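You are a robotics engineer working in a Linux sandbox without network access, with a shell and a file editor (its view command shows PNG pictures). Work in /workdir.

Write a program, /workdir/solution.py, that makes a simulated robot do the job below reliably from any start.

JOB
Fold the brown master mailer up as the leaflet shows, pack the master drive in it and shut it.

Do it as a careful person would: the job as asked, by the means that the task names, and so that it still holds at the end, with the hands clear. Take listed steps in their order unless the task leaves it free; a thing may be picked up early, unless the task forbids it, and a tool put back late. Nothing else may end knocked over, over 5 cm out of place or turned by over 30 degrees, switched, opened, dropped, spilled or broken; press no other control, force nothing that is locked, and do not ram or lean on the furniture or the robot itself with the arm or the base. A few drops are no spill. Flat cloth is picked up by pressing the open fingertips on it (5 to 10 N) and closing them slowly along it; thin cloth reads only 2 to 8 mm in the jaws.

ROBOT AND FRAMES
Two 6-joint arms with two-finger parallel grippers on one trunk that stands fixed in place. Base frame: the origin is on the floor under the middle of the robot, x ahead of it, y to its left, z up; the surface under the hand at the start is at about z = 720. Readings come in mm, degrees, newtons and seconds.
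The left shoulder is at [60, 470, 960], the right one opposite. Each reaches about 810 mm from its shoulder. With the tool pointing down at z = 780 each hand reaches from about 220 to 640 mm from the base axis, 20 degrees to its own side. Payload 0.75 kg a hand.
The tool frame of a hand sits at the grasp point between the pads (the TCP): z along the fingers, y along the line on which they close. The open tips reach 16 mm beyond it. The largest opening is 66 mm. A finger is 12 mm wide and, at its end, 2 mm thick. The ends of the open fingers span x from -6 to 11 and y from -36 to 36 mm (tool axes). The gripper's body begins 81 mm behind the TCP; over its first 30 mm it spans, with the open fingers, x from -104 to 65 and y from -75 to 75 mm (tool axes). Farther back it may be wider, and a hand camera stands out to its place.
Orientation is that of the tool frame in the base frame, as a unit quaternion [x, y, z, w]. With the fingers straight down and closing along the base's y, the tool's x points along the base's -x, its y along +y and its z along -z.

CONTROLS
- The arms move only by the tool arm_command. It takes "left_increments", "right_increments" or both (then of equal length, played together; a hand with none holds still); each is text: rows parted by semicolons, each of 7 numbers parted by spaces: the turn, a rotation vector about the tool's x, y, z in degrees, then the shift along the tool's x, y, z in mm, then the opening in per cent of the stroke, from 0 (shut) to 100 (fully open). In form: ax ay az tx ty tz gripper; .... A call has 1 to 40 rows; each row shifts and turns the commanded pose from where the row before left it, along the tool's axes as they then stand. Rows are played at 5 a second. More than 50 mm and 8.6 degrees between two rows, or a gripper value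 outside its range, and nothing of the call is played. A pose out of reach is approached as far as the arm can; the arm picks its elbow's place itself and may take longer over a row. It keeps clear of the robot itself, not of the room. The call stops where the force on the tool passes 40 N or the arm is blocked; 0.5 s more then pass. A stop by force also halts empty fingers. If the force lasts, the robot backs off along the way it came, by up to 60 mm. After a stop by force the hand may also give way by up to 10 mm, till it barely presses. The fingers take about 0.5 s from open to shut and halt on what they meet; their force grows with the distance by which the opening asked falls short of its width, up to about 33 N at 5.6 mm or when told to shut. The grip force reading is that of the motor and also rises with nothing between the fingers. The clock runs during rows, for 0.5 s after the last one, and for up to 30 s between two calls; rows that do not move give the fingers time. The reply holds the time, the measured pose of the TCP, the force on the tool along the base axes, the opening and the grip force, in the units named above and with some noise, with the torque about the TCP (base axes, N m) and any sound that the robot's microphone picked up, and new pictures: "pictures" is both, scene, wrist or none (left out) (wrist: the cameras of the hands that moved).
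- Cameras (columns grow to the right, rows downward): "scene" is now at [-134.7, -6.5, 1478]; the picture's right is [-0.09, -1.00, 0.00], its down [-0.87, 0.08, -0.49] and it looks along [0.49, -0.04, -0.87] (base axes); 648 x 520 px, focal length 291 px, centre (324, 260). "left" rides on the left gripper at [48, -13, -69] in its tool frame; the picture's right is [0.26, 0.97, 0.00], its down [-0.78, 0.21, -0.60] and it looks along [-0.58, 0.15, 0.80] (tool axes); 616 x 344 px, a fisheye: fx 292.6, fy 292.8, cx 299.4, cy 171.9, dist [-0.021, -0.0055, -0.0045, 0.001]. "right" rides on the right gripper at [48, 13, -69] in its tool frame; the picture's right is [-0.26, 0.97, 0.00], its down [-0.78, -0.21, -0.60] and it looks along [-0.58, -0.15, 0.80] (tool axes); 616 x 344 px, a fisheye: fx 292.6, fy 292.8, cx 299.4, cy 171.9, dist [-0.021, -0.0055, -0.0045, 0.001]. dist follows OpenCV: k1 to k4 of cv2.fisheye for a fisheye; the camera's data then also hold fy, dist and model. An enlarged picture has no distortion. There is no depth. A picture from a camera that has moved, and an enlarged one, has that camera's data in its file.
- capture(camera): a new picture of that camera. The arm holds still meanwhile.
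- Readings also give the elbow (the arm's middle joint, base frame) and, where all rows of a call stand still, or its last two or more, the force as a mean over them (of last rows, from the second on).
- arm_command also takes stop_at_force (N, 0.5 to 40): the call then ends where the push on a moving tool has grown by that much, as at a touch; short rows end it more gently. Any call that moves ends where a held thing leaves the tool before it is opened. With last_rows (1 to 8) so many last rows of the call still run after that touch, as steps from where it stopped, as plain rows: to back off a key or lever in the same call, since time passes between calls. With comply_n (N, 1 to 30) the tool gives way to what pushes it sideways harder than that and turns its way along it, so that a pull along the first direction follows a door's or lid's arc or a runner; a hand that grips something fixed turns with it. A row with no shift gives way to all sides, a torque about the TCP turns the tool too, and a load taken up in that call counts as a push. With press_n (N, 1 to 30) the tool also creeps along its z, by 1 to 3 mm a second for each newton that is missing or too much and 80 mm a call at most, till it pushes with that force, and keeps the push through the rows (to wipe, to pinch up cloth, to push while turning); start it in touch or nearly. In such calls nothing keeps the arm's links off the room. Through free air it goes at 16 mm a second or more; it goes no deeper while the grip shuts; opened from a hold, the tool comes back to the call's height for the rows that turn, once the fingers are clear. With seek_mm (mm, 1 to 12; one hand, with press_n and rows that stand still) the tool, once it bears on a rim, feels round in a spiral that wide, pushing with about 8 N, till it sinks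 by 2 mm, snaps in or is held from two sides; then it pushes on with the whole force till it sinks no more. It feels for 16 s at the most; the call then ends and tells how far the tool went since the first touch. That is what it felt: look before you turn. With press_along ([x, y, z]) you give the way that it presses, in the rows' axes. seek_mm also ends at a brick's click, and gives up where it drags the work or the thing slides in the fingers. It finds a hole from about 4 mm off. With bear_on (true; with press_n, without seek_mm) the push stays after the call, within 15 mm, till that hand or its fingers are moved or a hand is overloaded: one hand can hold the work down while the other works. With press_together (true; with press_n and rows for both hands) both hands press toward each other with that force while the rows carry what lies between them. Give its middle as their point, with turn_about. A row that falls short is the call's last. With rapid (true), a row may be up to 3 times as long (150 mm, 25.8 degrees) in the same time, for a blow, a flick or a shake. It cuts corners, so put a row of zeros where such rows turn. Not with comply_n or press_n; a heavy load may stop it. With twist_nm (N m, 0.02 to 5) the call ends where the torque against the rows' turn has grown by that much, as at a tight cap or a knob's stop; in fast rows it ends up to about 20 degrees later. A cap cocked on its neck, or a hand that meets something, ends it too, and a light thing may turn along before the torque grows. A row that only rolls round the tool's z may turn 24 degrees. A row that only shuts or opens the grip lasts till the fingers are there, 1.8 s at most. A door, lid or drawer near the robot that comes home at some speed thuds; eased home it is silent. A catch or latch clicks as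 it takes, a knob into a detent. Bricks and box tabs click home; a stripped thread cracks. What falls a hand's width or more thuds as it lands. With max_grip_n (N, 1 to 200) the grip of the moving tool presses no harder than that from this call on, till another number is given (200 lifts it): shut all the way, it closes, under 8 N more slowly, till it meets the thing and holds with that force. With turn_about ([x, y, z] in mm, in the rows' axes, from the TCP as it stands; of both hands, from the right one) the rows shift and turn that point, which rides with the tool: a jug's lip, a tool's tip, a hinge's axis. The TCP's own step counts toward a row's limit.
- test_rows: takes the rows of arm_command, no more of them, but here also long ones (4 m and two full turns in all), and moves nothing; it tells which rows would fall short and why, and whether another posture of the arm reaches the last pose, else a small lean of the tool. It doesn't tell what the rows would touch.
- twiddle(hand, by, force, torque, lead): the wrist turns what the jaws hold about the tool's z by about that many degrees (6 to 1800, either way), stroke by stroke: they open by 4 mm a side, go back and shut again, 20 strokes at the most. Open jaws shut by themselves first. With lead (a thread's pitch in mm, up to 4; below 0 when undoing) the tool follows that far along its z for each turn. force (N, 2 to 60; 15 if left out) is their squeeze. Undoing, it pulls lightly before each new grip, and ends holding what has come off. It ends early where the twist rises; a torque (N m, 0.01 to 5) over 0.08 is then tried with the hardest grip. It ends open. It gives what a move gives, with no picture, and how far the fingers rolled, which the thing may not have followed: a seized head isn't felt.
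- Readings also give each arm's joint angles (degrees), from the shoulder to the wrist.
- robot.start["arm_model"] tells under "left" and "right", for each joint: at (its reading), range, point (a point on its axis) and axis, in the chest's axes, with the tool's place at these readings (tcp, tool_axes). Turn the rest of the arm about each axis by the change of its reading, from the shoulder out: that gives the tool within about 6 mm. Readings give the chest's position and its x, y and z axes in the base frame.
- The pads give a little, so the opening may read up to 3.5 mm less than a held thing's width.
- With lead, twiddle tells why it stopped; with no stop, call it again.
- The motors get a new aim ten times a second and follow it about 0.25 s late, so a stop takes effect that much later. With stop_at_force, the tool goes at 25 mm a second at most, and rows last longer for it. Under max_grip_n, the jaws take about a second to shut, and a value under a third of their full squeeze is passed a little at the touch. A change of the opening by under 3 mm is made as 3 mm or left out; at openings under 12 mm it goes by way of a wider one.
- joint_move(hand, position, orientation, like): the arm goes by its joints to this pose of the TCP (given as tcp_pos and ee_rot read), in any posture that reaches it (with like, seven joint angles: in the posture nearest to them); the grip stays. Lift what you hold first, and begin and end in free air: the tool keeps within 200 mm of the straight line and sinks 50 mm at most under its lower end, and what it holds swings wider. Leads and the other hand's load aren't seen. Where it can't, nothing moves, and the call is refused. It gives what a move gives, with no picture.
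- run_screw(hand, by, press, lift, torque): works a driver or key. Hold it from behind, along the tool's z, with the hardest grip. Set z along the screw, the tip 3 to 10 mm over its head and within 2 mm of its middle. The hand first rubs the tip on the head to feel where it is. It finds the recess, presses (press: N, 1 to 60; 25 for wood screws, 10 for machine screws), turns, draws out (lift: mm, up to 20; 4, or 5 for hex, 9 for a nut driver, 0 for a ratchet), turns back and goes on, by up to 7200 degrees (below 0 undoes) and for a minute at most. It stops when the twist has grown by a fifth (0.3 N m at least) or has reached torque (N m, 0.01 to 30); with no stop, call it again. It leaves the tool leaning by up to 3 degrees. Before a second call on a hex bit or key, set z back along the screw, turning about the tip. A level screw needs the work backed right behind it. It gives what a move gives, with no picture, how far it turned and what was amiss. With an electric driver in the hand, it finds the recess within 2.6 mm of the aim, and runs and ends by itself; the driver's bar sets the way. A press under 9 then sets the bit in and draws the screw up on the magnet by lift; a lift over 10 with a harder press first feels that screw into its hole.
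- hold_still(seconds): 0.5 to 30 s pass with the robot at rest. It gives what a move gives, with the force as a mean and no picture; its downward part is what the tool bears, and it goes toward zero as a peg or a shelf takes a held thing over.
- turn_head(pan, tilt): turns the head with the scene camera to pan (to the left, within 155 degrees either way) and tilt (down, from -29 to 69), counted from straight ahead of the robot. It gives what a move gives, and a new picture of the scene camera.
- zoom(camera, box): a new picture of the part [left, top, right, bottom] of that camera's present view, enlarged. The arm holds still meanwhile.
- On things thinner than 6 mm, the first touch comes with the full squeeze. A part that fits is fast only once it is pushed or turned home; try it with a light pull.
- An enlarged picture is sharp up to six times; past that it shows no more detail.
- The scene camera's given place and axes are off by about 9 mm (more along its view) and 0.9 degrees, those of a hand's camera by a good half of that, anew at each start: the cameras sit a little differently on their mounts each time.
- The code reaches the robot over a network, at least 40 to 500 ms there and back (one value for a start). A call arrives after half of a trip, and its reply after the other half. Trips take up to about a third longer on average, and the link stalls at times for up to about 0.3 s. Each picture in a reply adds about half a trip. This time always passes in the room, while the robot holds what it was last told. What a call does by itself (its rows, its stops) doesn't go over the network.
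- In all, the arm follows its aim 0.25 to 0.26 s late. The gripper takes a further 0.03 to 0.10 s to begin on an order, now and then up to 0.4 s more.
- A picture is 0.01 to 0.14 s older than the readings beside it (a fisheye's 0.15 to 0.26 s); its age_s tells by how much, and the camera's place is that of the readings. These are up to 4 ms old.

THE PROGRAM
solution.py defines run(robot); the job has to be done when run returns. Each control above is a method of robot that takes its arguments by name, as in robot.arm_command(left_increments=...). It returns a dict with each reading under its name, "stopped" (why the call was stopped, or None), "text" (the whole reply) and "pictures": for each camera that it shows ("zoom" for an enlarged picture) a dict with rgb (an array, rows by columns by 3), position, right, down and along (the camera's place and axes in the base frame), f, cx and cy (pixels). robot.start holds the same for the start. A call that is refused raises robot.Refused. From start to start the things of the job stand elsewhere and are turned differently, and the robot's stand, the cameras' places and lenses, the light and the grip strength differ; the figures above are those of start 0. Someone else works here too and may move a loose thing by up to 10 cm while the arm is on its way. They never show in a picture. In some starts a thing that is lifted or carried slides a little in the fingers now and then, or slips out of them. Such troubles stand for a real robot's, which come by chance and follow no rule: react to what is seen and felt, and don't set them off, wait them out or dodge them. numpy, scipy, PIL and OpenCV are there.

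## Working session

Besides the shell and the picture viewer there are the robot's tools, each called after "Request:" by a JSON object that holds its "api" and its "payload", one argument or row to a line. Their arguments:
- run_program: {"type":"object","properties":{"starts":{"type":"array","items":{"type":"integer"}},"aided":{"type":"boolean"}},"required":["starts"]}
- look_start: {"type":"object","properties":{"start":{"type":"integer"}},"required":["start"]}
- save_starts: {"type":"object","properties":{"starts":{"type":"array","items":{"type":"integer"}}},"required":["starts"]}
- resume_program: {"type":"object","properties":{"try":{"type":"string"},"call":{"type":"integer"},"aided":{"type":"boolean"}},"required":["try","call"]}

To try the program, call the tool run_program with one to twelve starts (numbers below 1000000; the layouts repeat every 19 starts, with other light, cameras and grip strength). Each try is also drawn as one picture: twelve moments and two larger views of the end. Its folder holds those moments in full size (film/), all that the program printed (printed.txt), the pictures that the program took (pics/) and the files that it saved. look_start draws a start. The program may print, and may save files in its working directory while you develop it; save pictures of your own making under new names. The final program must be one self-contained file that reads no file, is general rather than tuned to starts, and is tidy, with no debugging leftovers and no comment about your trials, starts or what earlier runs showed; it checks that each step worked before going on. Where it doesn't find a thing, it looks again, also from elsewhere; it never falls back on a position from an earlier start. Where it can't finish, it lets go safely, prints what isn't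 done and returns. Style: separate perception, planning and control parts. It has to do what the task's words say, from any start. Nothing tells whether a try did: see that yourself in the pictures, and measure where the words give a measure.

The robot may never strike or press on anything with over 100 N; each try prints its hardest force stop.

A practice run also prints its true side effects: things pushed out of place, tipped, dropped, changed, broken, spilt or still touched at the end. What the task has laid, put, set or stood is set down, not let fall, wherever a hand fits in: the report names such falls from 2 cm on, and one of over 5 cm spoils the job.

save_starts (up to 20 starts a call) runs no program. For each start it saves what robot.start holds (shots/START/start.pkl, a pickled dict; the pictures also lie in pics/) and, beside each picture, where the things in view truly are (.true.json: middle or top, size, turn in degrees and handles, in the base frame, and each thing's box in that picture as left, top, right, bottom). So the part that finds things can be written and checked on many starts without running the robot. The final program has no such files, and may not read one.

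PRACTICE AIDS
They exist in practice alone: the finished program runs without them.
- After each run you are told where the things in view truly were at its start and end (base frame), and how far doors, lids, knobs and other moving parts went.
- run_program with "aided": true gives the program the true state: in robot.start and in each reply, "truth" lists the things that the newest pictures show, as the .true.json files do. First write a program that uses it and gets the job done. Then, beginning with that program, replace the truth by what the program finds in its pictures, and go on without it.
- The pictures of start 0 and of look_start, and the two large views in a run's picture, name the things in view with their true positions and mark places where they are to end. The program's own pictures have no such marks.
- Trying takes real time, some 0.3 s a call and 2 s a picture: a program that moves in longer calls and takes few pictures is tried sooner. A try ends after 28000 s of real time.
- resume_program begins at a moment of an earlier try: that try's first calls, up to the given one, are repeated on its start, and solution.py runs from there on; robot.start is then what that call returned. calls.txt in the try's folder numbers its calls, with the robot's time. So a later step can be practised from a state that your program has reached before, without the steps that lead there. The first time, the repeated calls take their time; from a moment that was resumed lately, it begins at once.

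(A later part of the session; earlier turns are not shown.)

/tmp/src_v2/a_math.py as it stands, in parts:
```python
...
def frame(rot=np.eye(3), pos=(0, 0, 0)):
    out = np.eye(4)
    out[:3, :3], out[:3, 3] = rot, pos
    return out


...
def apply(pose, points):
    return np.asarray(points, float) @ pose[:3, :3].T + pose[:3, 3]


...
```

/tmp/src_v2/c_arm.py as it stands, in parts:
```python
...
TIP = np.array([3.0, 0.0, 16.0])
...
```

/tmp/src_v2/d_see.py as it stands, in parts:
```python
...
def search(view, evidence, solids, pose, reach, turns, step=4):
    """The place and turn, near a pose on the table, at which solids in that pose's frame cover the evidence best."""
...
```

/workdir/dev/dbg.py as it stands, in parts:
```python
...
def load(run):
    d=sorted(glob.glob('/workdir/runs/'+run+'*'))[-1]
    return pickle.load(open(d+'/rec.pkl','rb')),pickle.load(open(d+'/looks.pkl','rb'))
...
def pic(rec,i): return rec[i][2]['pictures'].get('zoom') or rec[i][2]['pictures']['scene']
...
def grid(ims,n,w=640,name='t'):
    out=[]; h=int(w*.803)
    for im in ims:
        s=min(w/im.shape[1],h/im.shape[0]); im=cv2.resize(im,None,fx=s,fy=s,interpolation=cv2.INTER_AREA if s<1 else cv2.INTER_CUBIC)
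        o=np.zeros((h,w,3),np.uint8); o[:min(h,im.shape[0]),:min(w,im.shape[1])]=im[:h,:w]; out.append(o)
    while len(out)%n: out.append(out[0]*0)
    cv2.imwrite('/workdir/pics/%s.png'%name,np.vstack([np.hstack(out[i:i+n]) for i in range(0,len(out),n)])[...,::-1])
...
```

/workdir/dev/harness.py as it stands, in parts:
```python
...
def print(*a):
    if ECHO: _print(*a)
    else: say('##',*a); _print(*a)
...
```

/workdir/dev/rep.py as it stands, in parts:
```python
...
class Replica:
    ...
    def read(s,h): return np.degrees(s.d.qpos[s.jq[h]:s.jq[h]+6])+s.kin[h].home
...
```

View /workdir/pics/u.png

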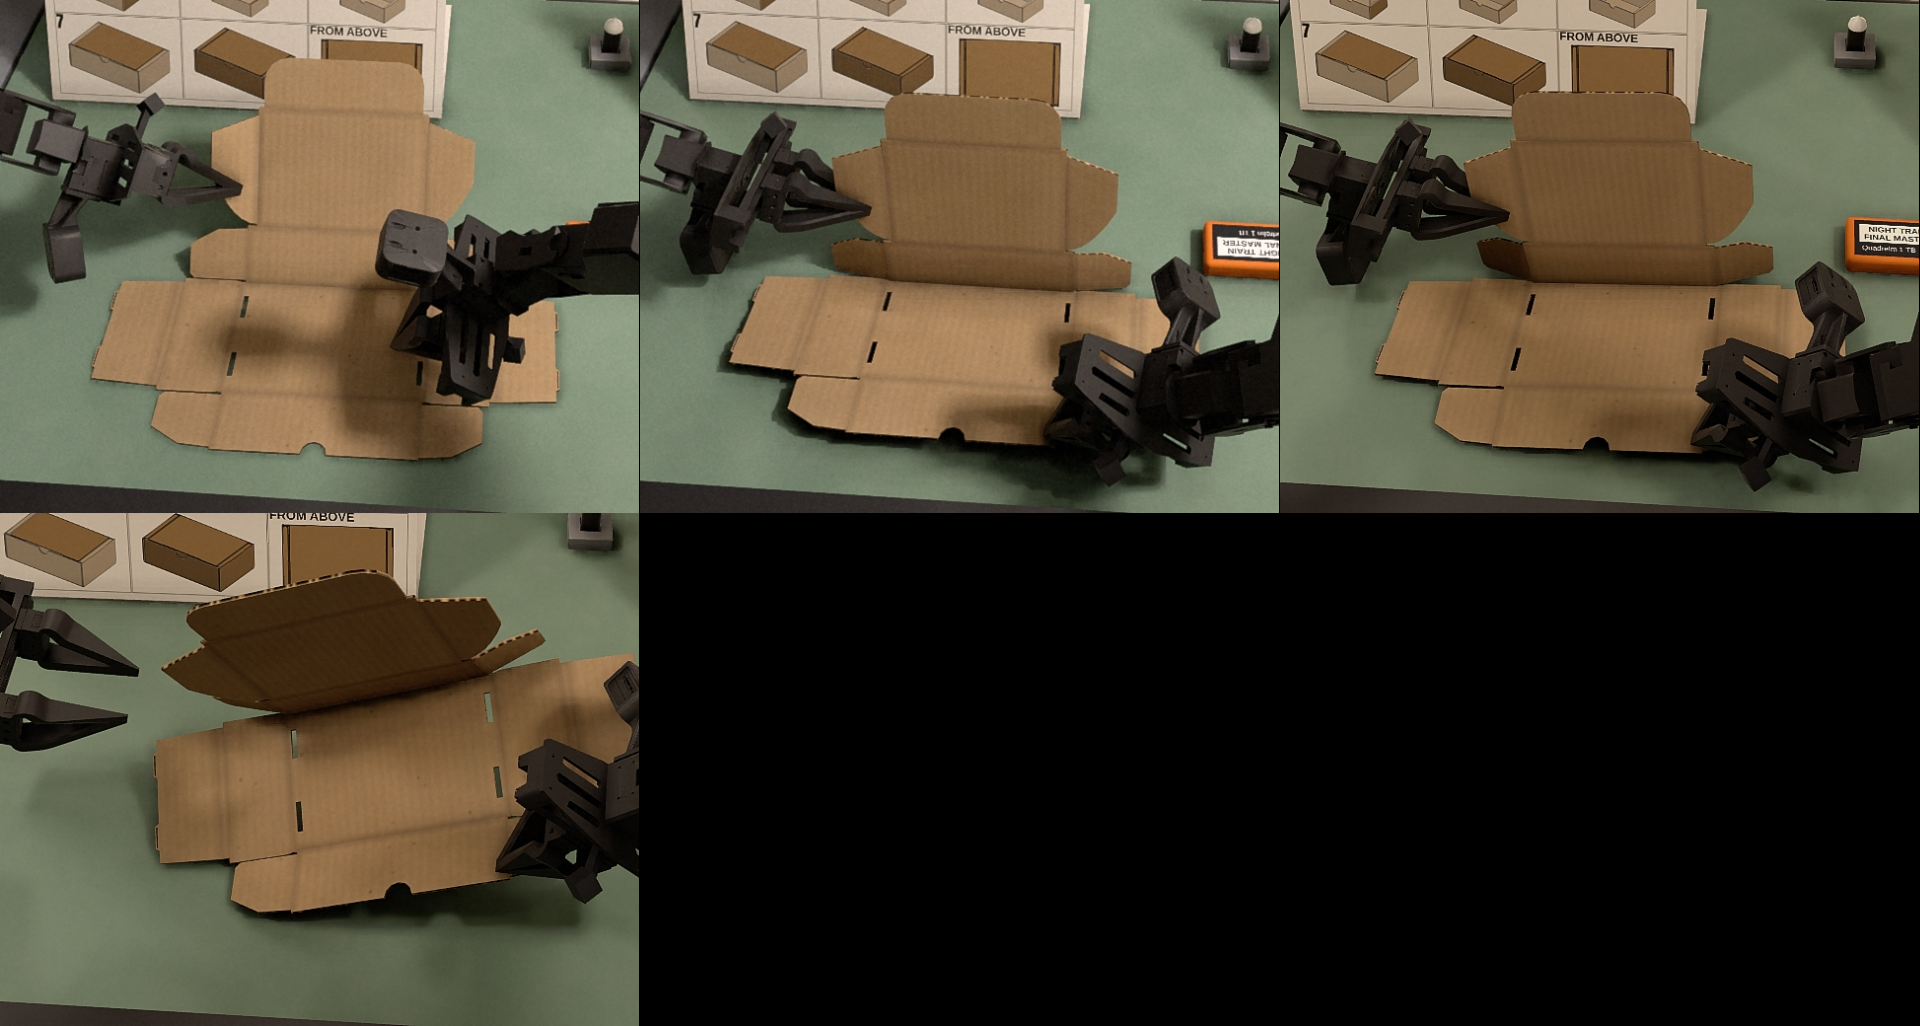

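```bash
cd /workdir; cat > /tmp/tq.py <<'E'
exec(open('/workdir/dev/dbg.py').read())
import re
for r in sys.argv[1:]:
    rec,_=load(r); txt=open(sorted(glob.glob('/workdir/runs/'+r+'*'))[-1]+'/out.txt').read()
    m=re.search(r'^(\d+) \d+ crease_back',txt,re.M)
    if not m: continue
    c=int(m.group(1))
    print(r)
    p0=None
    for i in range(c-1,c+4):
        R=rec[i][2]
        if 'right_ee_rot' not in R: continue
        P=frame(Rotation.from_quat(R['right_ee_rot']).as_matrix(),R['right_tcp_pos']); t=apply(P,TIP); p0=t if p0 is None else p0
        T={x['name'][20:]:x for x in R.get('truth',[])}
        print('  ',i,t-p0,np.array(R['right_wrist_force']),R['right_opening'],[T.get(k,{}).get('pivot') for k in ('right front ear','front wall')],T.get('',{}).get('tilt'), P[:3,2].round(2)*100 if i==c-1 else '')
E
python3 /tmp/tq.py 041_start46 041_start56 041_start52 041_start48 $(ls -d runs/040* runs/039* | cut -d/ -f2); grep -n "on_card(" /tmp/src_v1/*.py
```

```text
041_start46
   91 [0. 0. 0.] [-1.2 -0.5 27.6] 0.0 [[293.0, 48.0, 721.0], [319.0, 133.0, 722.0]] 0 [ 16.  71. -69.]
   92 [ 0.5 -0.2 -0.1] [-1.1 -1.6 25.8] 0.0 [[292.0, 47.0, 721.0], [321.0, 132.0, 721.0]] 0 
   93 [ 0.5 -0.2 -0.1] [-1.2 -0.9 26.7] 0.0 [[292.0, 47.0, 721.0], [321.0, 132.0, 721.0]] 0 
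   94 [ 0.1 -0.1  0. ] [ 1.  -0.8 27.3] 0.0 [[292.0, 47.0, 721.0], [320.0, 132.0, 722.0]] 0 
   95 [-0.6 -1.5 20.3] [ 1.5  2.7 -5. ] 0.0 [[293.0, 46.0, 741.0], [321.0, 130.0, 739.0]] 0 
041_start56
   91 [0. 0. 0.] [-1.2 -1.7 29.5] 0.0 [[294.0, 55.0, 722.0], [319.0, 141.0, 722.0]] 0 [ 18.  68. -71.]
   92 [ 0.2 -0.4 -0.1] [ 1.1  2.3 26.3] 0.0 [[294.0, 55.0, 721.0], [320.0, 140.0, 721.0]] 0 
   93 [-0.1 -0.3 -0.1] [-0.1 -0.9 26.9] 0.0 [[293.0, 55.0, 721.0], [320.0, 140.0, 722.0]] 0 
   94 [-0.2 -0.4  0. ] [ 0.   1.  27.9] 0.0 [[293.0, 55.0, 722.0], [320.0, 140.0, 722.0]] 0 
   95 [-1.1 -4.4 15.3] [ 2.   2.5 -5.4] 0.0 [[292.0, 50.0, 738.0], [319.0, 135.0, 736.0]] 0 
041_start52
   83 [0. 0. 0.] [ 1.1  3.9 22.9] 0.0 [[295.0, -47.0, 721.0], [322.0, 38.0, 722.0]] 0 [ 19.  68. -71.]
   84 [ 0.3 -0.  -0.1] [-0.2  1.9 23.2] 0.0 [[295.0, -47.0, 721.0], [323.0, 38.0, 721.0]] 0 
   85 [ 0.3  0.1 -0. ] [-1.7 -0.2 25.6] 0.0 [[295.0, -47.0, 721.0], [323.0, 38.0, 721.0]] 0 
   86 [-0.   0.1 -0. ] [-0.3 -0.3 26.6] 0.0 [[295.0, -46.0, 721.0], [321.0, 39.0, 722.0]] 0 
   87 [-0.1 -0.9 18.1] [ 0.7  1.8 -4.6] 0.0 [[295.0, -48.0, 738.0], [322.0, 37.0, 736.0]] 0 
041_start48
   112 [0. 0. 0.] [ 1.6  4.9 25.2] 0.0 [[301.0, 56.0, 721.0], [329.0, 141.0, 722.0]] 0 [ 26.  70. -67.]
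   113 [ 0.3 -0.4 -0.1] [ 1.3  5.7 24.7] 0.0 [[301.0, 55.0, 721.0], [330.0, 140.0, 721.0]] 0 
   114 [ 0.2 -0.4  0. ] [ 1.4  5.7 23. ] 0.0 [[301.0, 55.0, 721.0], [330.0, 140.0, 721.0]] 0 
   115 [-0.3 -0.5  0. ] [ 0.1  2.1 27.2] 0.0 [[301.0, 56.0, 721.0], [329.0, 140.0, 722.0]] 0 
   116 [-1.7 -2.8 18.5] [ 1.   2.9 -3.1] 0.0 [[301.0, 54.0, 722.0], [329.0, 138.0, 722.0]] 0 
039_start19
   87 [0. 0. 0.] [-1.9 -6.1 31.8] 0.0 [[302.0, -67.0, 722.0], [328.0, 18.0, 722.0]] 0 [ 20.  65. -73.]
   88 [ 0.2  0.1 -0.1] [-1.  -2.7 28.3] 0.0 [[302.0, -67.0, 721.0], [328.0, 18.0, 721.0]] 0 
   89 [0.1 0.2 0. ] [-2.5 -3.8 31.1] 0.0 [[302.0, -67.0, 721.0], [328.0, 18.0, 722.0]] 0 
   90 [0.  0.3 0. ] [-0.4 -1.2 26.3] 0.0 [[302.0, -67.0, 721.0], [329.0, 18.0, 722.0]] 0 
   91 [-1.1  0.6 20.4] [ 1.5  2.5 -3. ] 0.0 [[300.0, -70.0, 722.0], [327.0, 15.0, 722.0]] 0 
039_start20
   139 [0. 0. 0.] [-0.3  0.7 28. ] 0.0 [[299.0, 34.0, 722.0], [327.0, 119.0, 722.0]] 0 [ 19.  68. -71.]
   140 [ 0.2 -0.  -0. ] [ 0.4  1.  28.3] 0.0 [[299.0, 34.0, 721.0], [327.0, 118.0, 722.0]] 0 
   141 [-0. -0. -0.] [-1.5 -1.7 30.1] 0.0 [[299.0, 34.0, 721.0], [328.0, 118.0, 722.0]] 0 
   142 [-0.2 -0.  -0. ] [-1.2 -1.5 29.1] 0.0 [[299.0, 34.0, 722.0], [327.0, 118.0, 723.0]] 0 
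   143 [-0.4 -0.  18.5] [ 1.4  2.8 -2.6] 0.0 [[297.0, 32.0, 722.0], [325.0, 116.0, 723.0]] 0 
039_start36
   121 [0. 0. 0.] [ 0.5  0.4 29.8] 0.0 [[295.0, 34.0, 722.0], [323.0, 119.0, 722.0]] 0 [ 20.  68. -71.]
   122 [ 0.2  0.1 -0.1] [-2.1 -3.  30.7] 0.0 [[295.0, 34.0, 721.0], [323.0, 119.0, 722.0]] 0 
   123 [ 0.1  0.1 -0.1] [-2.3 -4.5 31.4] 0.0 [[295.0, 34.0, 721.0], [323.0, 119.0, 722.0]] 0 
   124 [-0.1  0.2 -0.1] [-0.7 -0.9 28.9] 0.0 [[295.0, 34.0, 722.0], [324.0, 118.0, 723.0]] 0 
   125 [-0.6  0.4 17.8] [ 1.4  1.7 -3.1] 0.0 [[293.0, 32.0, 722.0], [322.0, 116.0, 723.0]] 0 
040_start20
   95 [0. 0. 0.] [ 0.1  0.  29.8] 0.0 [[298.0, 35.0, 722.0], [326.0, 119.0, 722.0]] 0 [ 20.  67. -71.]
   96 [0.2 0.  0. ] [-0.8 -0.6 30.6] 0.0 [[298.0, 34.0, 721.0], [327.0, 119.0, 722.0]] 0 
   97 [0.1 0.  0. ] [-0.5 -1.9 31. ] 0.0 [[298.0, 34.0, 721.0], [327.0, 119.0, 722.0]] 0 
   98 [-0.1  0.   0. ] [-1.7 -3.1 31. ] 0.0 [[298.0, 34.0, 722.0], [327.0, 119.0, 723.0]] 0 
   99 [-1.  -1.4 18. ] [ 0.7  2.9 -2.5] 0.0 [[295.0, 32.0, 722.0], [324.0, 116.0, 723.0]] 0 
040_start24
   88 [0. 0. 0.] [-1.4 -3.8 32.1] 0.0 [[300.0, -69.0, 721.0], [327.0, 16.0, 722.0]] 0 [ 24.  66. -71.]
   89 [ 0.3 -0.  -0.1] [-0.6 -2.2 30.5] 0.0 [[300.0, -70.0, 721.0], [328.0, 15.0, 721.0]] 0 
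   90 [ 0.1  0.1 -0. ] [-3.2 -2.7 31.2] 0.0 [[300.0, -70.0, 721.0], [328.0, 15.0, 722.0]] 0 
   91 [-0.   0.2 -0. ] [-0.6 -1.1 29.3] 0.0 [[300.0, -69.0, 721.0], [327.0, 16.0, 722.0]] 0 
   92 [-1.   0.8 19.9] [ 2.   1.2 -3.6] 0.0 [[300.0, -71.0, 722.0], [327.0, 14.0, 722.0]] 0 
040_start28
   88 [0. 0. 0.] [ 1.3  1.1 26.4] 0.0 [[297.0, 30.0, 722.0], [324.0, 115.0, 722.0]] 0 [ 19.  65. -74.]
   89 [ 0.  -0.2 -0.1] [-1.8 -1.5 26.3] 0.0 [[296.0, 29.0, 721.0], [324.0, 114.0, 722.0]] 0 
   90 [-0.2 -0.2 -0. ] [-1.4 -0.7 29. ] 0.0 [[296.0, 29.0, 721.0], [324.0, 114.0, 722.0]] 0 
   91 [-0.3 -0.2 -0.1] [-0.8  0.2 27.6] 0.0 [[296.0, 29.0, 722.0], [325.0, 113.0, 724.0]] 0 
   92 [-0.4 -1.4 19.8] [ 1.2  3.1 -2.5] 0.0 [[295.0, 27.0, 722.0], [324.0, 111.0, 723.0]] 0 
/tmp/src_v1/e_plan.py:63:def on_card(side, u, v, out, back=0.0, roll=0.0):
/tmp/src_v1/e_plan.py:103:        paths = ([on_card(side, 0, 0, out).seen_from(on_table(*apply(pose, (side * u, v, 0))[:2], -90))
/tmp/src_v1/g_job.py:158:        self.feel_card({side: on_card(side, side * 75, 172, 30) for side in HAND})
/tmp/src_v1/g_job.py:218:            self.hold(on_card(RIGHT, 62, -23, 42, -8, 90), RIGHT, 16)
/tmp/src_v1/g_job.py:225:            rig.swing({LEFT: pinch.but(back=60, gap=STROKE), RIGHT: on_card(RIGHT, 62, -23, 42, -8, 90).but(by=90 * UP)})
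/tmp/src_v1/g_job.py:227:            self.hold(on_card(RIGHT, 62, -23, 42, -8, 90), RIGHT, 16)
/tmp/src_v1/g_job.py:243:        holder = on_card(RIGHT, 58, 170, 40, -15, 90)
/tmp/src_v1/g_job.py:269:        self.hold(on_card(RIGHT, 76, -97, 42, -16), RIGHT, 24)
/tmp/src_v1/g_job.py:282:        self.hold(on_card(RIGHT, 70, -72, 40, -16), RIGHT, 20)
/tmp/src_v1/g_job.py:296:        holder = on_card(RIGHT, 110, 9, 40)
```

```bash
cd /workdir; cat > /tmp/d6.py <<'E'
exec(open('/workdir/dev/dbg.py').read())
ims=[]
for a in sys.argv[1:]:
    run,i,x,y,w=a.split(':'); rec,looks=load(run); x,y,w=int(x),int(y),int(w); im=pic(rec,int(i))['rgb'][max(0,y-int(w*.8)):y+int(w*.8),max(0,x-w):x+w]; ims.append(np.uint8(255*(im/255.)**.6))
grid(ims,3,600,'u')
E
python3 /tmp/d6.py 041_start46:96:425:420:70 041_start56:96:425:430:70 041_start56:105:515:340:70 041_start52:88:425:420:90 041_start48:117:425:420:90 040_start24:93:425:420:90
```

```text
(no output)
```

View /workdir/pics/u.png

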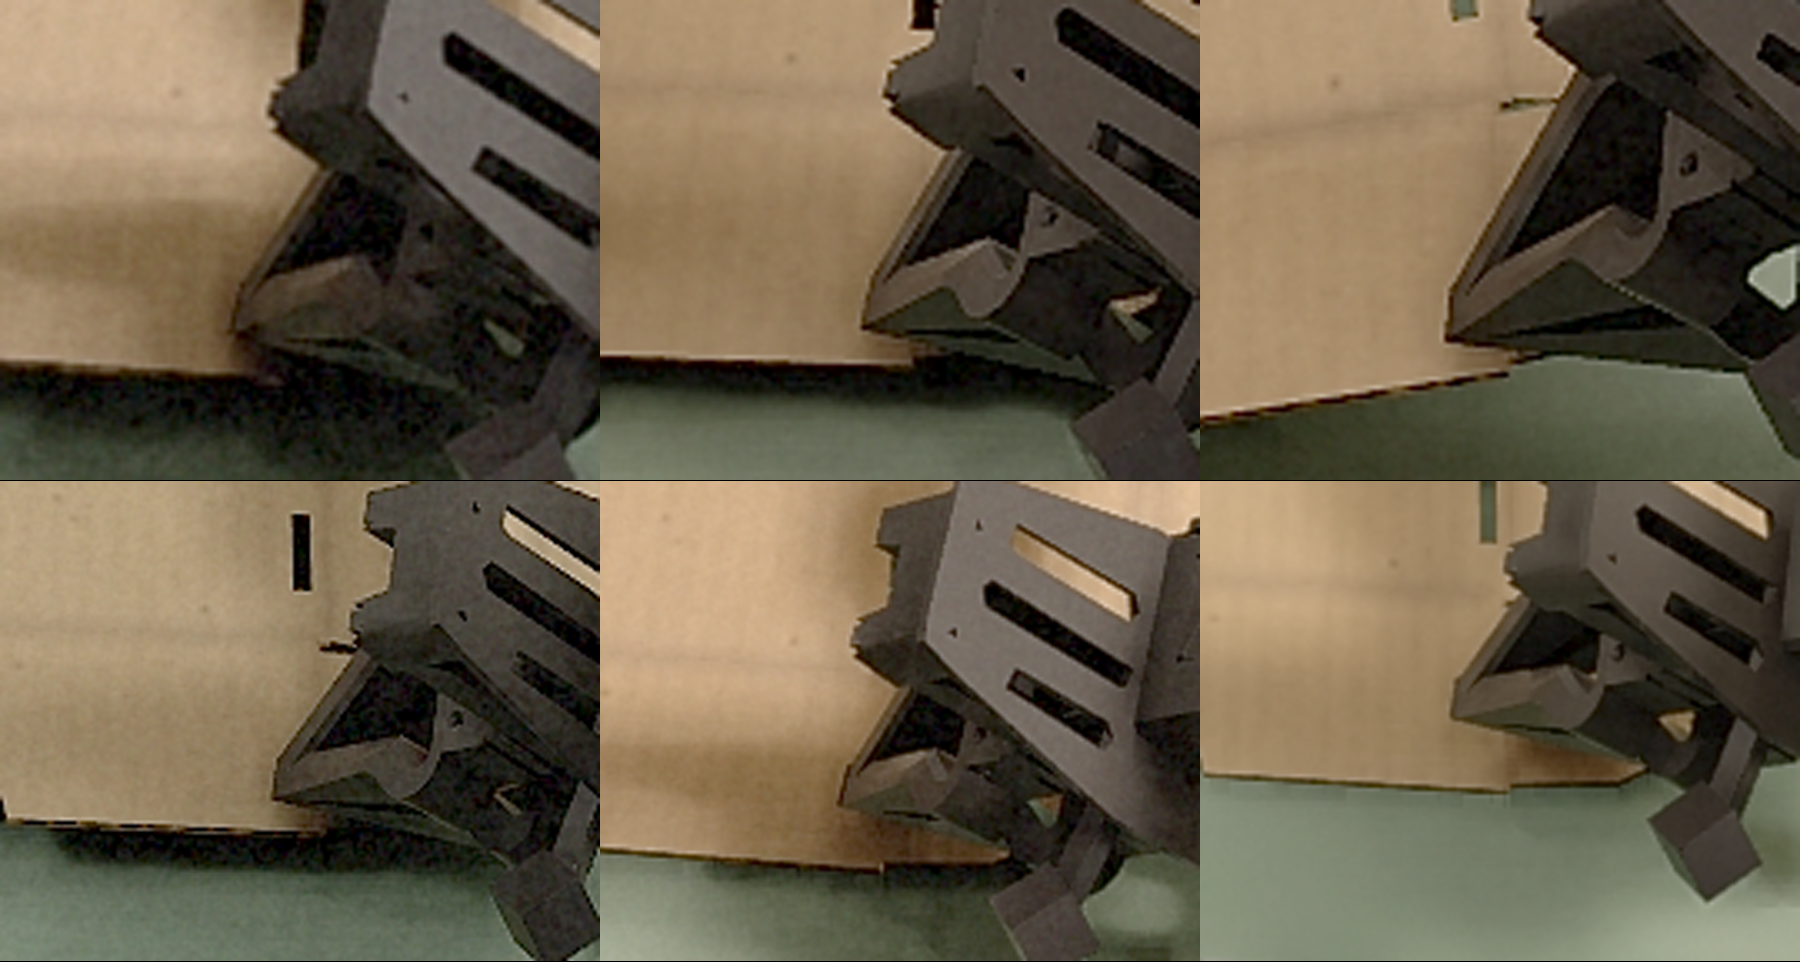

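```bash
cd /workdir; sed -n '/^125 /,$p' runs/041_start48/out.txt | cut -c1-190
```

```text
125 309 crease_front |r 139 -60 68 e 2 1 -2 F 3 -2 3 o0 
   see 126 sh 0.91 d(2.5 -3.4 0.2) F 18/21
127 315 front_wall |l -97 -54 130 e 0 0 -0 F -2 -3 1 o64 |r 137 -23 68 e -1 1 -1 F -2 3 -2 o0 
   see 128 sh 0.92 d(2.7 -3.1 0.4) 
129 317 hold |r 113 7 20 e 1 1 -2 F -3 3 -1 o0 
130 320 hold (384 139 -90) rt=0 |r 113 7 2 e -1 1 -1 F -3 3 -25 o0 
   see 131 sh 0.92 d(2.6 -3.3 0.4) 
132 324 front_wall |l 65 -124 2 e -3 -1 -3 F 2 1 -1 o64 
133 329 front_wall (385 139 -90) F=142 rfe=-8 lfe=-7 |l 72 -33 29 e 5 -3 5 F 9 13 -23 o47 
134 338 hold (386 139 -90) F=149 rfe=-31 lfe=-31 
135 342 front_wall F=88 rfe=-14 lfe=-14 |l 66 -80 98 e -1 -1 -1 F -1 0 3 o66 
136 345 unhold |r 115 6 20 e 2 1 -3 F 3 -3 2 o0 
137 347 front_wall |l -102 -82 129 e 1 -2 1 F -2 -2 1 o66 
   see 138 sh 0.95 d(2.9 -3.4 0.3) F 84/88 lfe -14/-14 rfe -15/-14
   edge F 87.0 88.3
139 354 steady |l -187 -36 129 e 0 -1 -1 F 0 1 -1 o0 |r 92 -69 112 e -1 0 0 F 2 0 2 o41 
   see 140 sh 0.96 d(3.1 -4.0 0.4) 
141 359 steady (386 139 -91) |r 45 -62 29 e 1 -1 -5 F 1 0 -7 o2 
   see 142 sh 0.97 d(2.7 -4.1 0.2) 
   edge lfe -12.0 -14.3
143 362 ears |l -111 -99 30 e -3 -6 0 F 0 1 -2 o0 
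144 368 ears (388 137 -92) F=90 lfe=161 |l -56 -44 28 e -8 5 -2 F 4 -2 -2 o0 
145 371 ears lw=-1 lfe=85 |l -160 -11 84 e -1 -1 -1 F -1 0 2 o0 
   see 146 sh 0.94 d(2.5 -4.1 -0.1) B 79/78 lfe 85/85
   edge lfe 90.0 85.3
147 374 ears |l -110 85 29 e -1 0 -1 F 1 3 -1 o0 
148 380 ears (392 133 -96 t2) lbe=24 lo=-5 lw=-10 B=105 lid=-8 |l -86 52 32 e -31 22 2 F 10 0 -5 o0 
149 383 ears (380 142 -90) lbe=11 lo=-1 lw=-2 B=86 |l -154 10 83 e -1 -1 -2 F -1 0 3 o0 
   see 150 sh 0.95 d(2.6 -4.2 -0.1) B 86/86 lbe 14/11
## folding the left ears in: the back ear does not stay in
151 385 draw_back |l -155 9 84 e -2 0 -1 F 1 -1 3 o0 
152 387 draw_back |l -192 11 115 e -1 0 -2 F -1 0 3 o0 
153 389 rise (380 141 -90) |l -192 9 150 e 0 -2 -0 F 0 0 2 o0 
154 392 withdraw |l -180 -71 239 e -1 -2 -1 F -1 -3 1 o66 
155 394 draw_back |r 46 -58 29 e 1 -2 -5 F 1 0 -1 o26 
156 396 draw_back |r 67 -57 76 e 0 -2 -3 F 4 -2 3 o26 
157 399 rise |r 262 -55 149 e 1 0 -1 F 2 -2 1 o26 
158 403 withdraw |r 401 -71 239 e 0 1 -1 F 1 -2 1 o66 
   see 159 sh 0.95 d(2.6 -3.6 0.1) 
160 409 steady |l -188 -34 130 e 0 0 0 F 0 0 -2 o0 |r 93 -69 110 e 1 0 -2 F -3 3 -0 o40 
   see 161 sh 0.96 d(2.9 -3.7 0.4) 
162 414 steady (379 142 -90) |r 45 -62 28 e 1 -3 -6 F -1 0 -7 o2 
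   see 163 sh 0.99 d(2.6 -4.3 0.1) 
   edge lfe 87.0 85.2
164 418 ears |l -110 85 28 e 0 0 -2 F 1 2 -1 o0 
165 423 ears lbe=159 B=71 |l -50 40 30 e -3 3 -0 F 1 2 -2 o0 
166 427 ears lbe=84 |l -159 -5 82 e -1 -1 -3 F 0 1 3 o0 
   see 167 sh 0.97 d(2.9 -4.4 0.1) B 73/71 lbe 85/84
168 431 let_go |r 95 -68 109 e 1 1 -3 F 4 -3 2 o36 
169 437 steady |l -87 -71 112 e 0 0 -0 F -1 -3 2 o41 |r 194 -34 128 e 1 0 -2 F 3 -3 1 o0 
   see 170 sh 0.96 d(3.0 -3.5 0.2) 
171 442 steady (381 142 -90) |l -38 -62 33 e -1 0 -1 F 0 -1 -7 o2 
   see 172 sh 0.94 d(3.0 -3.5 0.2) 
   edge rfe -12.0 -14.2
173 445 ears |r 114 -92 29 e -1 0 -1 F -2 2 -3 o0 
174 451 ears rfe=172 |r 53 -48 27 e -1 -3 -3 F -2 1 -1 o0 
175 454 ears rfe=92 |r 165 -3 82 e 2 1 -3 F 3 -3 3 o0 
   see 176 sh 0.94 d(3.4 -3.5 0.3) B 73/72 rfe 85/92
   edge rfe 102.0 91.8
177 457 ears (381 142 -89) |r 116 89 29 e 1 3 -1 F -3 3 -1 o0 
178 463 ears (381 142 -90) rbe=165 B=66 |r 60 51 30 e 7 13 0 F -3 3 -2 o0 
179 466 ears rbe=87 |r 163 -1 83 e 0 1 -2 F 2 -3 3 o0 
   see 180 sh 0.95 d(3.3 -3.5 0.4) B 68/66 rbe 95/87
181 469 right_back_wall (381 143 -89) B=70 |r 98 124 82 e -1 -1 -2 F -2 5 -0 o0 
182 472 right_back_wall (380 143 -89 t1) rw=2 B=92 lid=-5 |r 102 67 107 e 3 2 -3 F 3 -6 2 o0 
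183 473 right_back_wall (381 143 -89) B=87 |r 175 94 100 e 2 3 -3 F 2 -4 2 o0 
   see 184 sh 0.95 d(3.0 -3.4 0.2) B 89/87
185 477 roll_side |r 212 -12 7 e 0 -2 -2 F -2 1 -2 o0 
186 479 roll_side (383 145 -90 t10) lo=8 lt=2 |l -42 -62 43 e -1 1 -2 F -2 -3 2 o2 
187 480 roll_side (383 146 -89 t10) |r 188 -11 7 e 3 2 -2 F -4 2 -1 o0 
188 483 roll_side (382 145 -89) lo=1 ro=13 rt=8 ri=7 |l -38 -62 33 e -3 1 -1 F 5 3 -11 o2 |r 186 -10 12 e 3 3 -4 F -1 -1 2 o0 
189 491 roll_side (383 145 -88) rbe=99 ro=73 rt=75 ri=40 |r 57 -17 53 e -5 -2 14 F 7 0 -10 o47 
190 494 slide (385 58 -88) rt=72 ri=44 |l -38 -62 33 e -5 4 -1 F 5 2 -3 o2 |r 56 -16 53 e -9 3 13 F 3 -1 -7 o47 
191 495 slide (385 57 -88) |l -37 -62 33 e -5 4 -1 F 4 2 -8 o2 
192 499 seat_tabs (380 52 -90) rbe=89 rfe=89 ro=86 rt=55 ri=91 B=91 lid=-8 |r 84 -16 44 e -11 -3 12 F 3 0 -3 o19 
193 502 seat_tabs (381 52 -89) ro=90 rt=80 ri=101 |r 86 -16 41 e -9 -2 11 F -6 6 -14 o11 heard: click, click
194 506 seat_tabs (381 52 -90) |r 195 -37 127 e 2 -1 -3 F 1 -3 2 o0 
   see 195 sh 0.96 d(1.1 -3.0 0.1) ro 89/90 rt 81/80 ri 90/99
196 510 let_go (381 52 -90) |l -87 -72 111 e 0 1 -1 F -2 -2 2 o36 
197 516 steady (381 51 -90) |l -189 -34 130 e 0 -1 0 F -2 -3 2 o0 |r 91 -68 111 e 0 1 -1 F -2 1 -0 o40 
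   see 198 sh 0.96 d(1.4 -3.3 0.3) 
199 521 steady (380 52 -90) |r 42 -60 31 e 0 -1 -3 F 1 0 -9 o2 
   see 200 sh 0.96 d(1.2 -3.8 -0.0) 
201 524 roll_side |l -210 -12 9 e -2 -1 0 F 1 2 -1 o0 
202 526 roll_side (380 45 -90 t10) |r 44 -60 40 e 2 0 -4 F 3 -3 3 o2 
203 527 roll_side (381 44 -90 t10) |l -188 -13 9 e -2 0 0 F 2 2 -2 o0 
204 530 roll_side (383 50 -90) lo=16 lt=9 li=8 |l -181 -15 14 e -3 0 -2 F 0 -3 4 o0 |r 42 -61 30 e 1 1 -4 F -2 1 -6 o2 
205 538 roll_side lbe=89 lo=84 lt=54 li=84 lfe=89 |l -55 -16 38 e 2 -2 -1 F -4 1 -4 o47 
206 542 seat_tabs (378 54 -89) lo=90 lt=70 li=110 |l -81 -13 33 e 7 -4 1 F -6 -1 -0 o9 
207 544 seat_tabs (378 53 -90) lt=80 li=101 |l -83 -13 32 e 6 -2 2 F 3 3 -3 o12 heard: click, click
208 549 seat_tabs (378 54 -90) |l -187 -30 129 e -1 1 -1 F 0 0 -1 o0 
   see 209 sh 0.98 d(1.9 -3.7 0.3) lid -5/-8 lo 90/90 lt 80/79 li 90/100
210 556 wing (377 54 -89) |l -155 67 176 e -1 2 1 F 1 3 -1 o66 
211 560 wing (378 54 -89) lw=2 lid=-7 |l -96 58 120 e 2 -1 -3 F 2 2 0 o2 
212 568 wing (378 54 -90) lw=108 |l -67 37 123 e 2 -1 -1 F 3 3 1 o2 
213 575 wing (378 54 -89) lw=58 |l -159 67 175 e 0 1 -0 F 2 4 0 o56 
   see 214 sh 0.95 d(1.7 -3.5 0.5) lw 59/58
215 577 wing |l -121 57 122 e 0 0 -1 F -1 0 -1 o56 
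216 586 wing (383 50 -92) lw=172 lid=-4 |l -66 56 121 e -8 6 -1 F 3 1 -0 o5 
217 589 hold 
218 598 wing lw=103 lid=-7 |l -154 47 148 e -3 0 -2 F -2 -4 2 o57 
   see 219 sh 0.97 d(2.2 -3.5 0.4) lw 103/103
220 602 let_go (382 50 -91) |r 92 -70 109 e -1 0 -3 F 3 -2 2 o36 
221 610 steady |l -143 -42 124 e -1 2 -1 F -3 -2 2 o39 |r 193 -34 128 e 0 -1 -2 F 2 -2 2 o0 
   see 222 sh 0.96 d(1.7 -2.6 0.2) 
223 616 steady (383 53 -91) |l -80 -7 35 e 0 2 -2 F 1 1 -6 o8 
   see 224 sh 0.95 d(1.5 -3.0 0.0) 
225 618 slide (367 48 -89) |l -80 -8 35 e -2 4 -2 F -2 -3 -1 o8 
226 620 slide (367 49 -89) |l -80 -8 35 e -3 4 -2 F -2 -3 -3 o8 
   see 227 sh 0.96 d(1.2 -2.8 0.0) 
228 627 wing (366 49 -89) |r 155 65 173 e -1 1 -2 F -1 4 -0 o64 
229 630 wing (365 49 -89) lid=-5 |r 98 59 120 e -3 -1 -3 F -2 1 -1 o2 
230 639 wing (365 50 -89) rw=108 |r 70 37 122 e -3 -1 -3 F -5 3 0 o2 
231 645 wing (363 49 -89) rw=59 |r 161 70 174 e 0 2 -2 F -2 4 -0 o56 
   see 232 sh 0.99 d(1.1 -2.8 0.1) rw 59/59
233 648 wing |r 123 55 119 e 0 -2 -4 F 0 0 -2 o56 
234 657 wing (363 50 -89) rw=172 |r 56 58 119 e 1 2 -4 F -3 2 -2 o6 
235 660 hold 
236 664 wing (364 50 -89) rw=103 lid=-8 |r 148 56 146 e 0 -1 -3 F 2 -5 0 o57 
   see 237 sh 1.00 d(0.7 -3.0 -0.0) rw 94/103
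238 666 tuck (363 50 -89) |r 94 73 225 e -1 -1 -3 F -3 4 1 o66 
239 670 tuck tuck=2 |r 12 71 178 e -1 2 -5 F 2 -4 -5 o2 
240 674 tuck B=88 lid=-74 tuck=116 |r 11 150 92 e -1 1 3 F 1 -1 -4 o2 
241 679 hold lid=-75 
242 683 tuck lid=-44 tuck=68 |r 39 103 195 e 0 0 -5 F 5 -4 1 o40 
243 685 tuck B=89 |r 148 74 218 e 0 1 -2 F 3 -3 1 o40 
   see 244 sh 0.99 d(1.0 -3.0 0.3) lid -47/-44 tuck 73/68
245 690 let_go lt=78 |l -136 -44 125 e 0 0 0 F -2 -1 2 o36 
246 697 withdraw |l -270 -47 242 e 1 3 2 F 0 0 2 o64 |r 308 -56 239 e -1 1 -1 F 2 -3 -0 o64 
   see 247 sh 0.98 d(1.3 -3.2 0.3) lid -47/-44
   drive None ([497.0, -122.0, 730.0], 89.0, 0)
   drive 495.5 -122.2 89 ([497.0, -122.0, 730.0], 89.0, 0)
251 706 carry_drive |r 176 130 112 e 1 0 -4 F -3 3 0 o64 
252 707 carry_drive |r 174 129 47 e 0 -1 -4 F 0 0 -2 o64 
   drive 495.6 -122.4 89 ([497.0, -122.0, 730.0], 89.0, 0)
254 711 carry_drive |r 172 130 3 e -2 0 -3 F -1 2 -2 o49 
   drive 497.1 -122.1 -88 ([499.0, -121.0, 731.0], 89.0, 0)
256 718 set_down |r 3 -4 19 e 1 -2 -7 F 1 0 -0 o49 
257 720 set_down (366 54 -89) |r 4 -4 8 e -2 1 -1 F -5 3 -11 o49 
258 724 set_down (365 54 -89) |r 6 -1 112 e 1 3 -2 F 1 -2 3 o50 
259 730 withdraw |r 312 -59 238 e -1 0 -2 F 1 -1 -1 o65 
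   see 260 sh 0.96 d(1.4 -3.0 0.2) lid -47/-43
   drive 363.6 47.3 -89 ([366.0, 49.0, 733.0], -90.0, 0)
262 736 shut |r 134 104 169 e 0 2 -2 F -1 3 -0 o0 
   see 263 sh 0.97 d(1.4 -2.9 0.3) lid -47/-43
264 740 shut |r 2 140 159 e -2 -1 -2 F -4 4 -1 o0 
265 748 shut (355 55 -91) B=91 lid=43 tuck=107 |r 3 -46 103 e -2 -3 1 F 3 -2 -2 o57 
266 753 shut |l -170 73 89 e 1 1 -1 F 1 3 -1 o0 
   see 267 sh 0.97 d(2.3 -3.0 0.6) lid 41/42 tuck 93/107
268 757 shut |l 2 79 9 e 1 1 -1 F 2 2 -2 o0 
269 759 shut (355 54 -91) |l 2 68 4 e 1 3 1 F 1 0 -21 o0 
270 764 shut (363 52 -89) lid=72 tuck=117 |r 2 -53 56 e 3 5 -3 F 0 3 -5 o44 
271 768 shut (357 51 -89) lid=91 tuck=88 |r 3 -8 55 e 5 5 -4 F -7 3 -13 o65 
272 773 hold 
273 775 shut |r -2 -9 63 e 0 4 0 F 2 -2 3 o66 
274 779 shut |l -170 69 111 e 0 1 -2 F -2 -4 2 o0 |r 170 -18 146 e 2 1 -2 F 3 -3 1 o66 
275 784 withdraw |l -271 -41 239 e -1 1 -1 F 0 -3 -1 o66 |r 312 -53 239 e 1 0 -1 F 2 -2 1 o66 
276 788 hold 
   see 277 sh 0.99 d(2.3 -2.8 0.3) lid 84/91 tuck 90/88 lw 92/102 rw 92/102
   even True [0.14, 0.09]
## The mailer is folded, packed and shut.
```

```bash
cd /workdir; sed -n '/^97 /,$p' runs/041_start52/out.txt | cut -c1-170 | grep -v "^[0-9]* [0-9]* \(hold\|unhold\|steady\|let_go\|withdraw\)"
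```

```text
97 211 crease_front (387 37 -87) F=23 ro=1 |r 65 -77 15 e 1 0 -3 F 1 -1 3 o0 
98 212 crease_front (387 36 -87) |r 130 -71 68 e 1 0 -2 F 1 -1 3 o0 
   see 99 sh 0.81 d(1.9 4.7 -0.9) F 20/24
100 217 front_wall |l -99 -42 131 e 0 2 1 F -1 0 2 o66 |r 136 -19 69 e -1 -1 -0 F -1 3 -0 o0 
   see 101 sh 0.84 d(2.2 4.8 -0.6) 
   see 104 sh 0.80 d(2.1 4.6 -0.7) 
105 225 front_wall |l 66 -119 4 e 2 -3 -1 F 2 1 -1 o66 
106 230 front_wall F=141 lfe=-5 rfe=-7 |l 69 -25 28 e 3 -2 4 F 9 10 -18 o47 
108 242 front_wall F=87 lfe=-11 rfe=-11 |l 64 -72 98 e -1 0 -1 F -1 0 2 o66 
110 246 front_wall |l -102 -72 128 e 1 -2 -1 F -3 -1 1 o66 
   see 111 sh 0.97 d(2.6 3.1 -0.7) F 91/87 lfe -12/-11 rfe -11/-11
   edge F 87.0 87.1
   see 113 sh 0.93 d(2.3 3.4 -0.5) B 78/81 lid 0/-6
   see 115 sh 0.96 d(2.1 3.2 -0.6) B 77/81 lid 1/-6
   edge lfe -9.0 -11.3
116 260 ears |l -113 -86 28 e -2 -1 -2 F 1 1 -1 o0 
117 265 ears (390 37 -88) B=85 lfe=160 |l -55 -35 27 e -6 4 -3 F 6 -1 -2 o0 
118 268 ears lfe=83 |l -160 -1 83 e -2 -1 -2 F -2 -3 3 o0 
   see 119 sh 0.93 d(2.0 3.4 -0.8) B 81/85 lid 1/-6 lfe 85/83
   edge lfe 87.0 83.2
120 271 ears |l -107 93 28 e 2 -1 -2 F 2 3 -2 o0 
121 276 ears B=70 lbe=162 |l -49 52 30 e -2 6 0 F 2 3 -2 o0 
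122 279 ears lbe=84 |l -157 6 83 e 0 0 -2 F -1 -2 3 o0 
   see 123 sh 0.86 d(1.4 3.4 -0.8) B 68/70 lid -1/-6 lbe 102/84
   see 126 sh 0.88 d(2.3 3.4 -0.6) 
   see 128 sh 0.98 d(2.3 3.2 -0.5) 
   edge rfe -6.0 -11.3
129 296 ears |r 114 -90 30 e 0 -2 -0 F -1 1 -2 o0 
130 301 ears (389 37 -88) rfe=172 |r 52 -43 27 e 0 -4 -3 F -2 0 -2 o0 
131 304 ears rfe=91 |r 161 3 83 e -1 0 -2 F 3 -2 4 o0 
   see 132 sh 0.97 d(2.3 3.2 -0.6) B 71/70 rfe 85/91
   edge rfe 93.0 90.7
133 307 ears |r 114 92 30 e -1 0 0 F -1 2 -2 o0 
134 312 ears rbe=160 |r 58 51 30 e 5 6 0 F -3 4 -3 o0 
135 315 ears rbe=84 |r 163 1 83 e 1 0 -2 F 1 -2 3 o0 
   see 136 sh 0.95 d(2.1 3.4 -0.7) B 71/69 rbe 84/84
137 318 right_back_wall (389 37 -87) B=71 |r 97 125 82 e -3 -5 -1 F -2 3 -1 o0 
138 320 right_back_wall B=92 rw=2 |r 100 73 108 e 1 2 -1 F 2 -4 1 o0 
139 321 right_back_wall B=86 |r 173 99 99 e -1 3 -3 F 1 -4 3 o0 
   see 140 sh 0.97 d(2.3 3.4 -0.7) B 88/86
141 324 roll_side |r 211 -10 9 e 0 -2 0 F -1 1 -1 o0 
142 326 roll_side (390 42 -88 t9) lo=6 lt=2 |l -41 -54 43 e 0 -2 -2 F -2 -2 3 o2 
143 327 roll_side (391 44 -87 t9) li=2 |r 192 -9 8 e 4 2 -1 F -2 1 -2 o0 
144 329 roll_side (392 40 -86) B=85 lo=1 rt=9 ri=8 ro=17 |l -38 -54 33 e -1 0 -1 F 4 0 -12 o2 |r 184 -10 15 e 2 2 -1 F -1 -3 4 o0 
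145 337 roll_side (392 39 -86) rt=91 ri=66 rbe=89 ro=89 |r 69 -12 28 e 8 -2 -12 F 3 1 -3 o46 
146 338 slide (376 52 -88) rt=81 ri=51 ro=86 |l -38 -54 33 e 0 0 -1 F -3 -2 3 o2 |r 58 -9 39 e -3 1 -1 F -1 2 -2 o46 
147 339 slide (375 53 -88) |l -38 -54 33 e -1 -1 -1 F -3 -1 -0 o2 
148 343 seat_tabs (371 50 -89) ri=87 ro=89 |r 85 -9 34 e -8 -5 2 F 8 -1 3 o13 
149 345 seat_tabs (373 52 -89) ri=100 ro=90 |r 88 -8 34 e -7 -2 4 F -4 2 -5 o11 heard: click, click
150 347 seat_tabs B=88 |r 87 -9 33 e -106 21 -97 F -2 1 1 o15 right hand out of reach, approached as far as the arm can: row 1 (row 1: the arm can't take that pose from t
151 348 join 
152 352 seat_tabs (372 52 -90) |r 193 -28 129 e 0 0 -1 F 2 -3 2 o0 
   see 153 sh 0.94 d(2.1 3.7 -0.7) ro 90/90 rt 83/80 ri 90/99
   see 156 sh 0.86 d(2.0 3.7 -0.6) B 85/88 lid 1/-6
   see 158 sh 0.88 d(2.0 3.7 -0.5) B 83/88 lid 2/-6
159 367 roll_side |l -209 -4 8 e -2 -1 -1 F 1 2 -1 o0 
160 368 roll_side (374 46 -90 t9) |r 44 -55 42 e 1 1 -4 F 3 -3 4 o2 
161 370 roll_side (375 45 -90 t9) |l -188 -6 8 e -3 1 -1 F 2 2 -1 o0 
162 372 roll_side (374 50 -90) lo=15 lt=9 li=8 |l -181 -4 15 e -4 1 -1 F 1 -2 4 o0 |r 41 -55 32 e 1 0 -2 F -5 3 -7 o2 
163 379 roll_side (374 51 -90) lbe=89 lfe=89 lo=86 lt=79 li=60 |l -57 -8 35 e 0 -2 -4 F -2 1 -5 o47 
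164 383 seat_tabs (370 54 -90) lo=89 lt=91 li=71 |l -79 -5 32 e 7 -5 0 F -6 -2 1 o16 
165 386 seat_tabs (372 53 -91) lo=90 lt=76 li=105 |l -83 -5 33 e 5 -1 3 F 5 3 -7 o11 
166 389 seat_tabs (373 52 -91) lt=80 li=100 |l -84 -5 32 e 5 1 2 F 3 2 -5 o13 heard: click, click
167 394 seat_tabs (373 53 -91) B=89 |l -188 -28 129 e 0 0 -1 F 0 0 -1 o0 
   see 168 sh 0.92 d(3.6 3.9 -0.2) B 85/89 lid 2/-6 lo 88/90 lt 80/80 li 90/100
169 400 wing |l -151 73 177 e 0 1 1 F 2 3 -1 o66 
170 404 wing (374 52 -91) lw=8 |l -93 65 124 e 3 0 1 F 3 4 -3 o2 
171 411 wing lw=108 lid=-3 |l -68 47 125 e 0 0 1 F 3 3 -2 o2 
172 417 wing lw=58 lid=-5 |l -156 73 176 e 1 0 1 F 2 3 0 o56 
   see 173 sh 0.96 d(3.2 3.8 -0.1) lw 58/58
174 419 wing |l -118 62 121 e 1 -1 -2 F 2 3 -0 o56 
175 424 wing (376 50 -92) lw=172 lid=-3 |l -59 63 120 e -6 3 -3 F 4 1 -2 o5 
177 430 wing lw=99 lid=-7 |l -148 59 147 e -1 0 -2 F -2 -4 2 o54 
   see 178 sh 0.96 d(3.4 3.7 -0.2) lw 99/99
   see 181 sh 0.93 d(2.7 4.0 -0.5) 
   see 183 sh 0.95 d(2.2 3.8 -0.6) 
184 447 slide (356 49 -89) |l -81 0 37 e -1 0 -0 F -2 -1 1 o8 
185 448 slide (355 51 -89) |l -81 -1 37 e -3 -1 -0 F -3 -1 -0 o8 
   see 186 sh 0.99 d(2.7 3.5 -0.6) 
187 455 wing (354 51 -89) |r 160 69 175 e 1 0 -1 F -2 3 0 o64 
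188 458 wing lid=-5 |r 100 65 124 e -3 -1 1 F -1 0 -1 o2 
189 467 wing (352 51 -89) rw=107 |r 72 45 126 e -1 -2 1 F -5 3 0 o2 
190 473 wing rw=58 |r 163 73 175 e 0 0 -0 F -2 3 -0 o56 
   see 191 sh 0.98 d(2.6 3.6 -0.5) rw 59/58
192 474 wing |r 123 60 123 e -2 -4 1 F -2 2 -1 o56 
193 483 wing (356 55 -87 t2) rw=172 |r 67 63 121 e 5 4 -2 F -4 2 -1 o5 
195 490 wing (354 53 -88) lid=-8 rw=102 |r 153 57 148 e 0 -4 -1 F 2 -4 1 o57 
   see 196 sh 0.98 d(2.0 3.4 -0.6) rw 101/102
197 492 tuck |r 95 75 230 e 1 -1 1 F -2 4 1 o66 
198 496 tuck lid=-6 |r 17 71 178 e 2 -2 -5 F -5 4 -1 o2 
199 500 tuck (355 54 -88) B=87 lid=-72 tuck=114 |r 17 156 94 e 1 2 5 F 2 0 -4 o2 
201 508 tuck (355 53 -88) B=89 lid=-42 tuck=66 |r 40 105 198 e 1 -3 -3 F 5 -4 1 o40 
202 510 tuck |r 148 74 220 e 0 -2 -1 F 3 -3 1 o40 
   see 203 sh 0.98 d(1.8 3.8 -0.5) lid -44/-42 tuck 70/66
   see 206 sh 0.99 d(2.2 3.8 -0.4) 
   drive None ([492.0, -191.0, 730.0], -90.0, 0)
   drive 493.5 -192.0 89 ([492.0, -191.0, 730.0], -90.0, 0)
210 527 carry_drive |r 250 132 116 e 0 1 -0 F -1 3 -1 o65 
211 528 carry_drive |r 250 130 51 e 0 0 -0 F 0 0 -1 o65 
   drive 493.6 -192.1 89 ([492.0, -191.0, 730.0], -90.0, 0)
213 531 carry_drive |r 249 132 5 e -1 2 -1 F -3 3 -2 o49 
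   drive 497.1 -192.6 90 ([494.0, -191.0, 731.0], 89.0, 0)
215 537 set_down |r 5 2 19 e 3 -3 -7 F -3 2 0 o49 
216 539 set_down |r 2 4 7 e -1 0 -2 F -2 2 -3 o49 
217 542 set_down (356 52 -87) |r 2 5 114 e 1 2 -0 F 1 -1 2 o50 
   see 219 sh 0.98 d(2.5 3.5 -0.5) 
   drive 361.7 47.6 -88 ([358.0, 49.0, 733.0], -87.0, 0)
221 554 shut |r 135 100 177 e -1 -2 2 F -1 3 -0 o0 
   see 222 sh 0.98 d(2.3 3.7 -0.3) 
223 556 shut |r 5 138 163 e -1 -5 -2 F -4 5 -1 o0 
224 564 shut (353 52 -88) B=91 lid=48 tuck=92 |r 3 -49 103 e -1 -5 1 F 4 -3 -1 o57 
225 568 shut |l -169 76 89 e -1 -1 -1 F 0 3 -1 o0 
   see 226 sh 0.92 d(2.3 3.8 -0.3) lid 45/48 tuck 93/92
227 571 shut |l 3 83 11 e 1 -1 1 F 2 3 -1 o0 
228 574 shut |l 4 74 4 e 1 1 1 F 1 1 -21 o0 
229 578 shut (359 49 -85) lid=70 tuck=117 |r 1 -45 58 e 4 4 -2 F 2 2 -3 o45 
230 582 shut (352 50 -84) lid=91 tuck=88 |r 5 -1 54 e 4 3 -5 F -8 4 -13 o64 
232 588 shut (352 51 -85) |r 0 -1 66 e -1 3 3 F 4 -3 2 o65 
233 592 shut |l -166 87 113 e -2 3 -0 F -2 -3 2 o0 |r 169 -14 148 e -1 0 -1 F 3 -3 2 o65 
   see 236 sh 0.98 d(3.0 3.4 -0.4) lid 85/92 tuck 90/88 lw 92/99 rw 92/102
   even True [0.18, 0.08]
## The mailer is folded, packed and shut.
```

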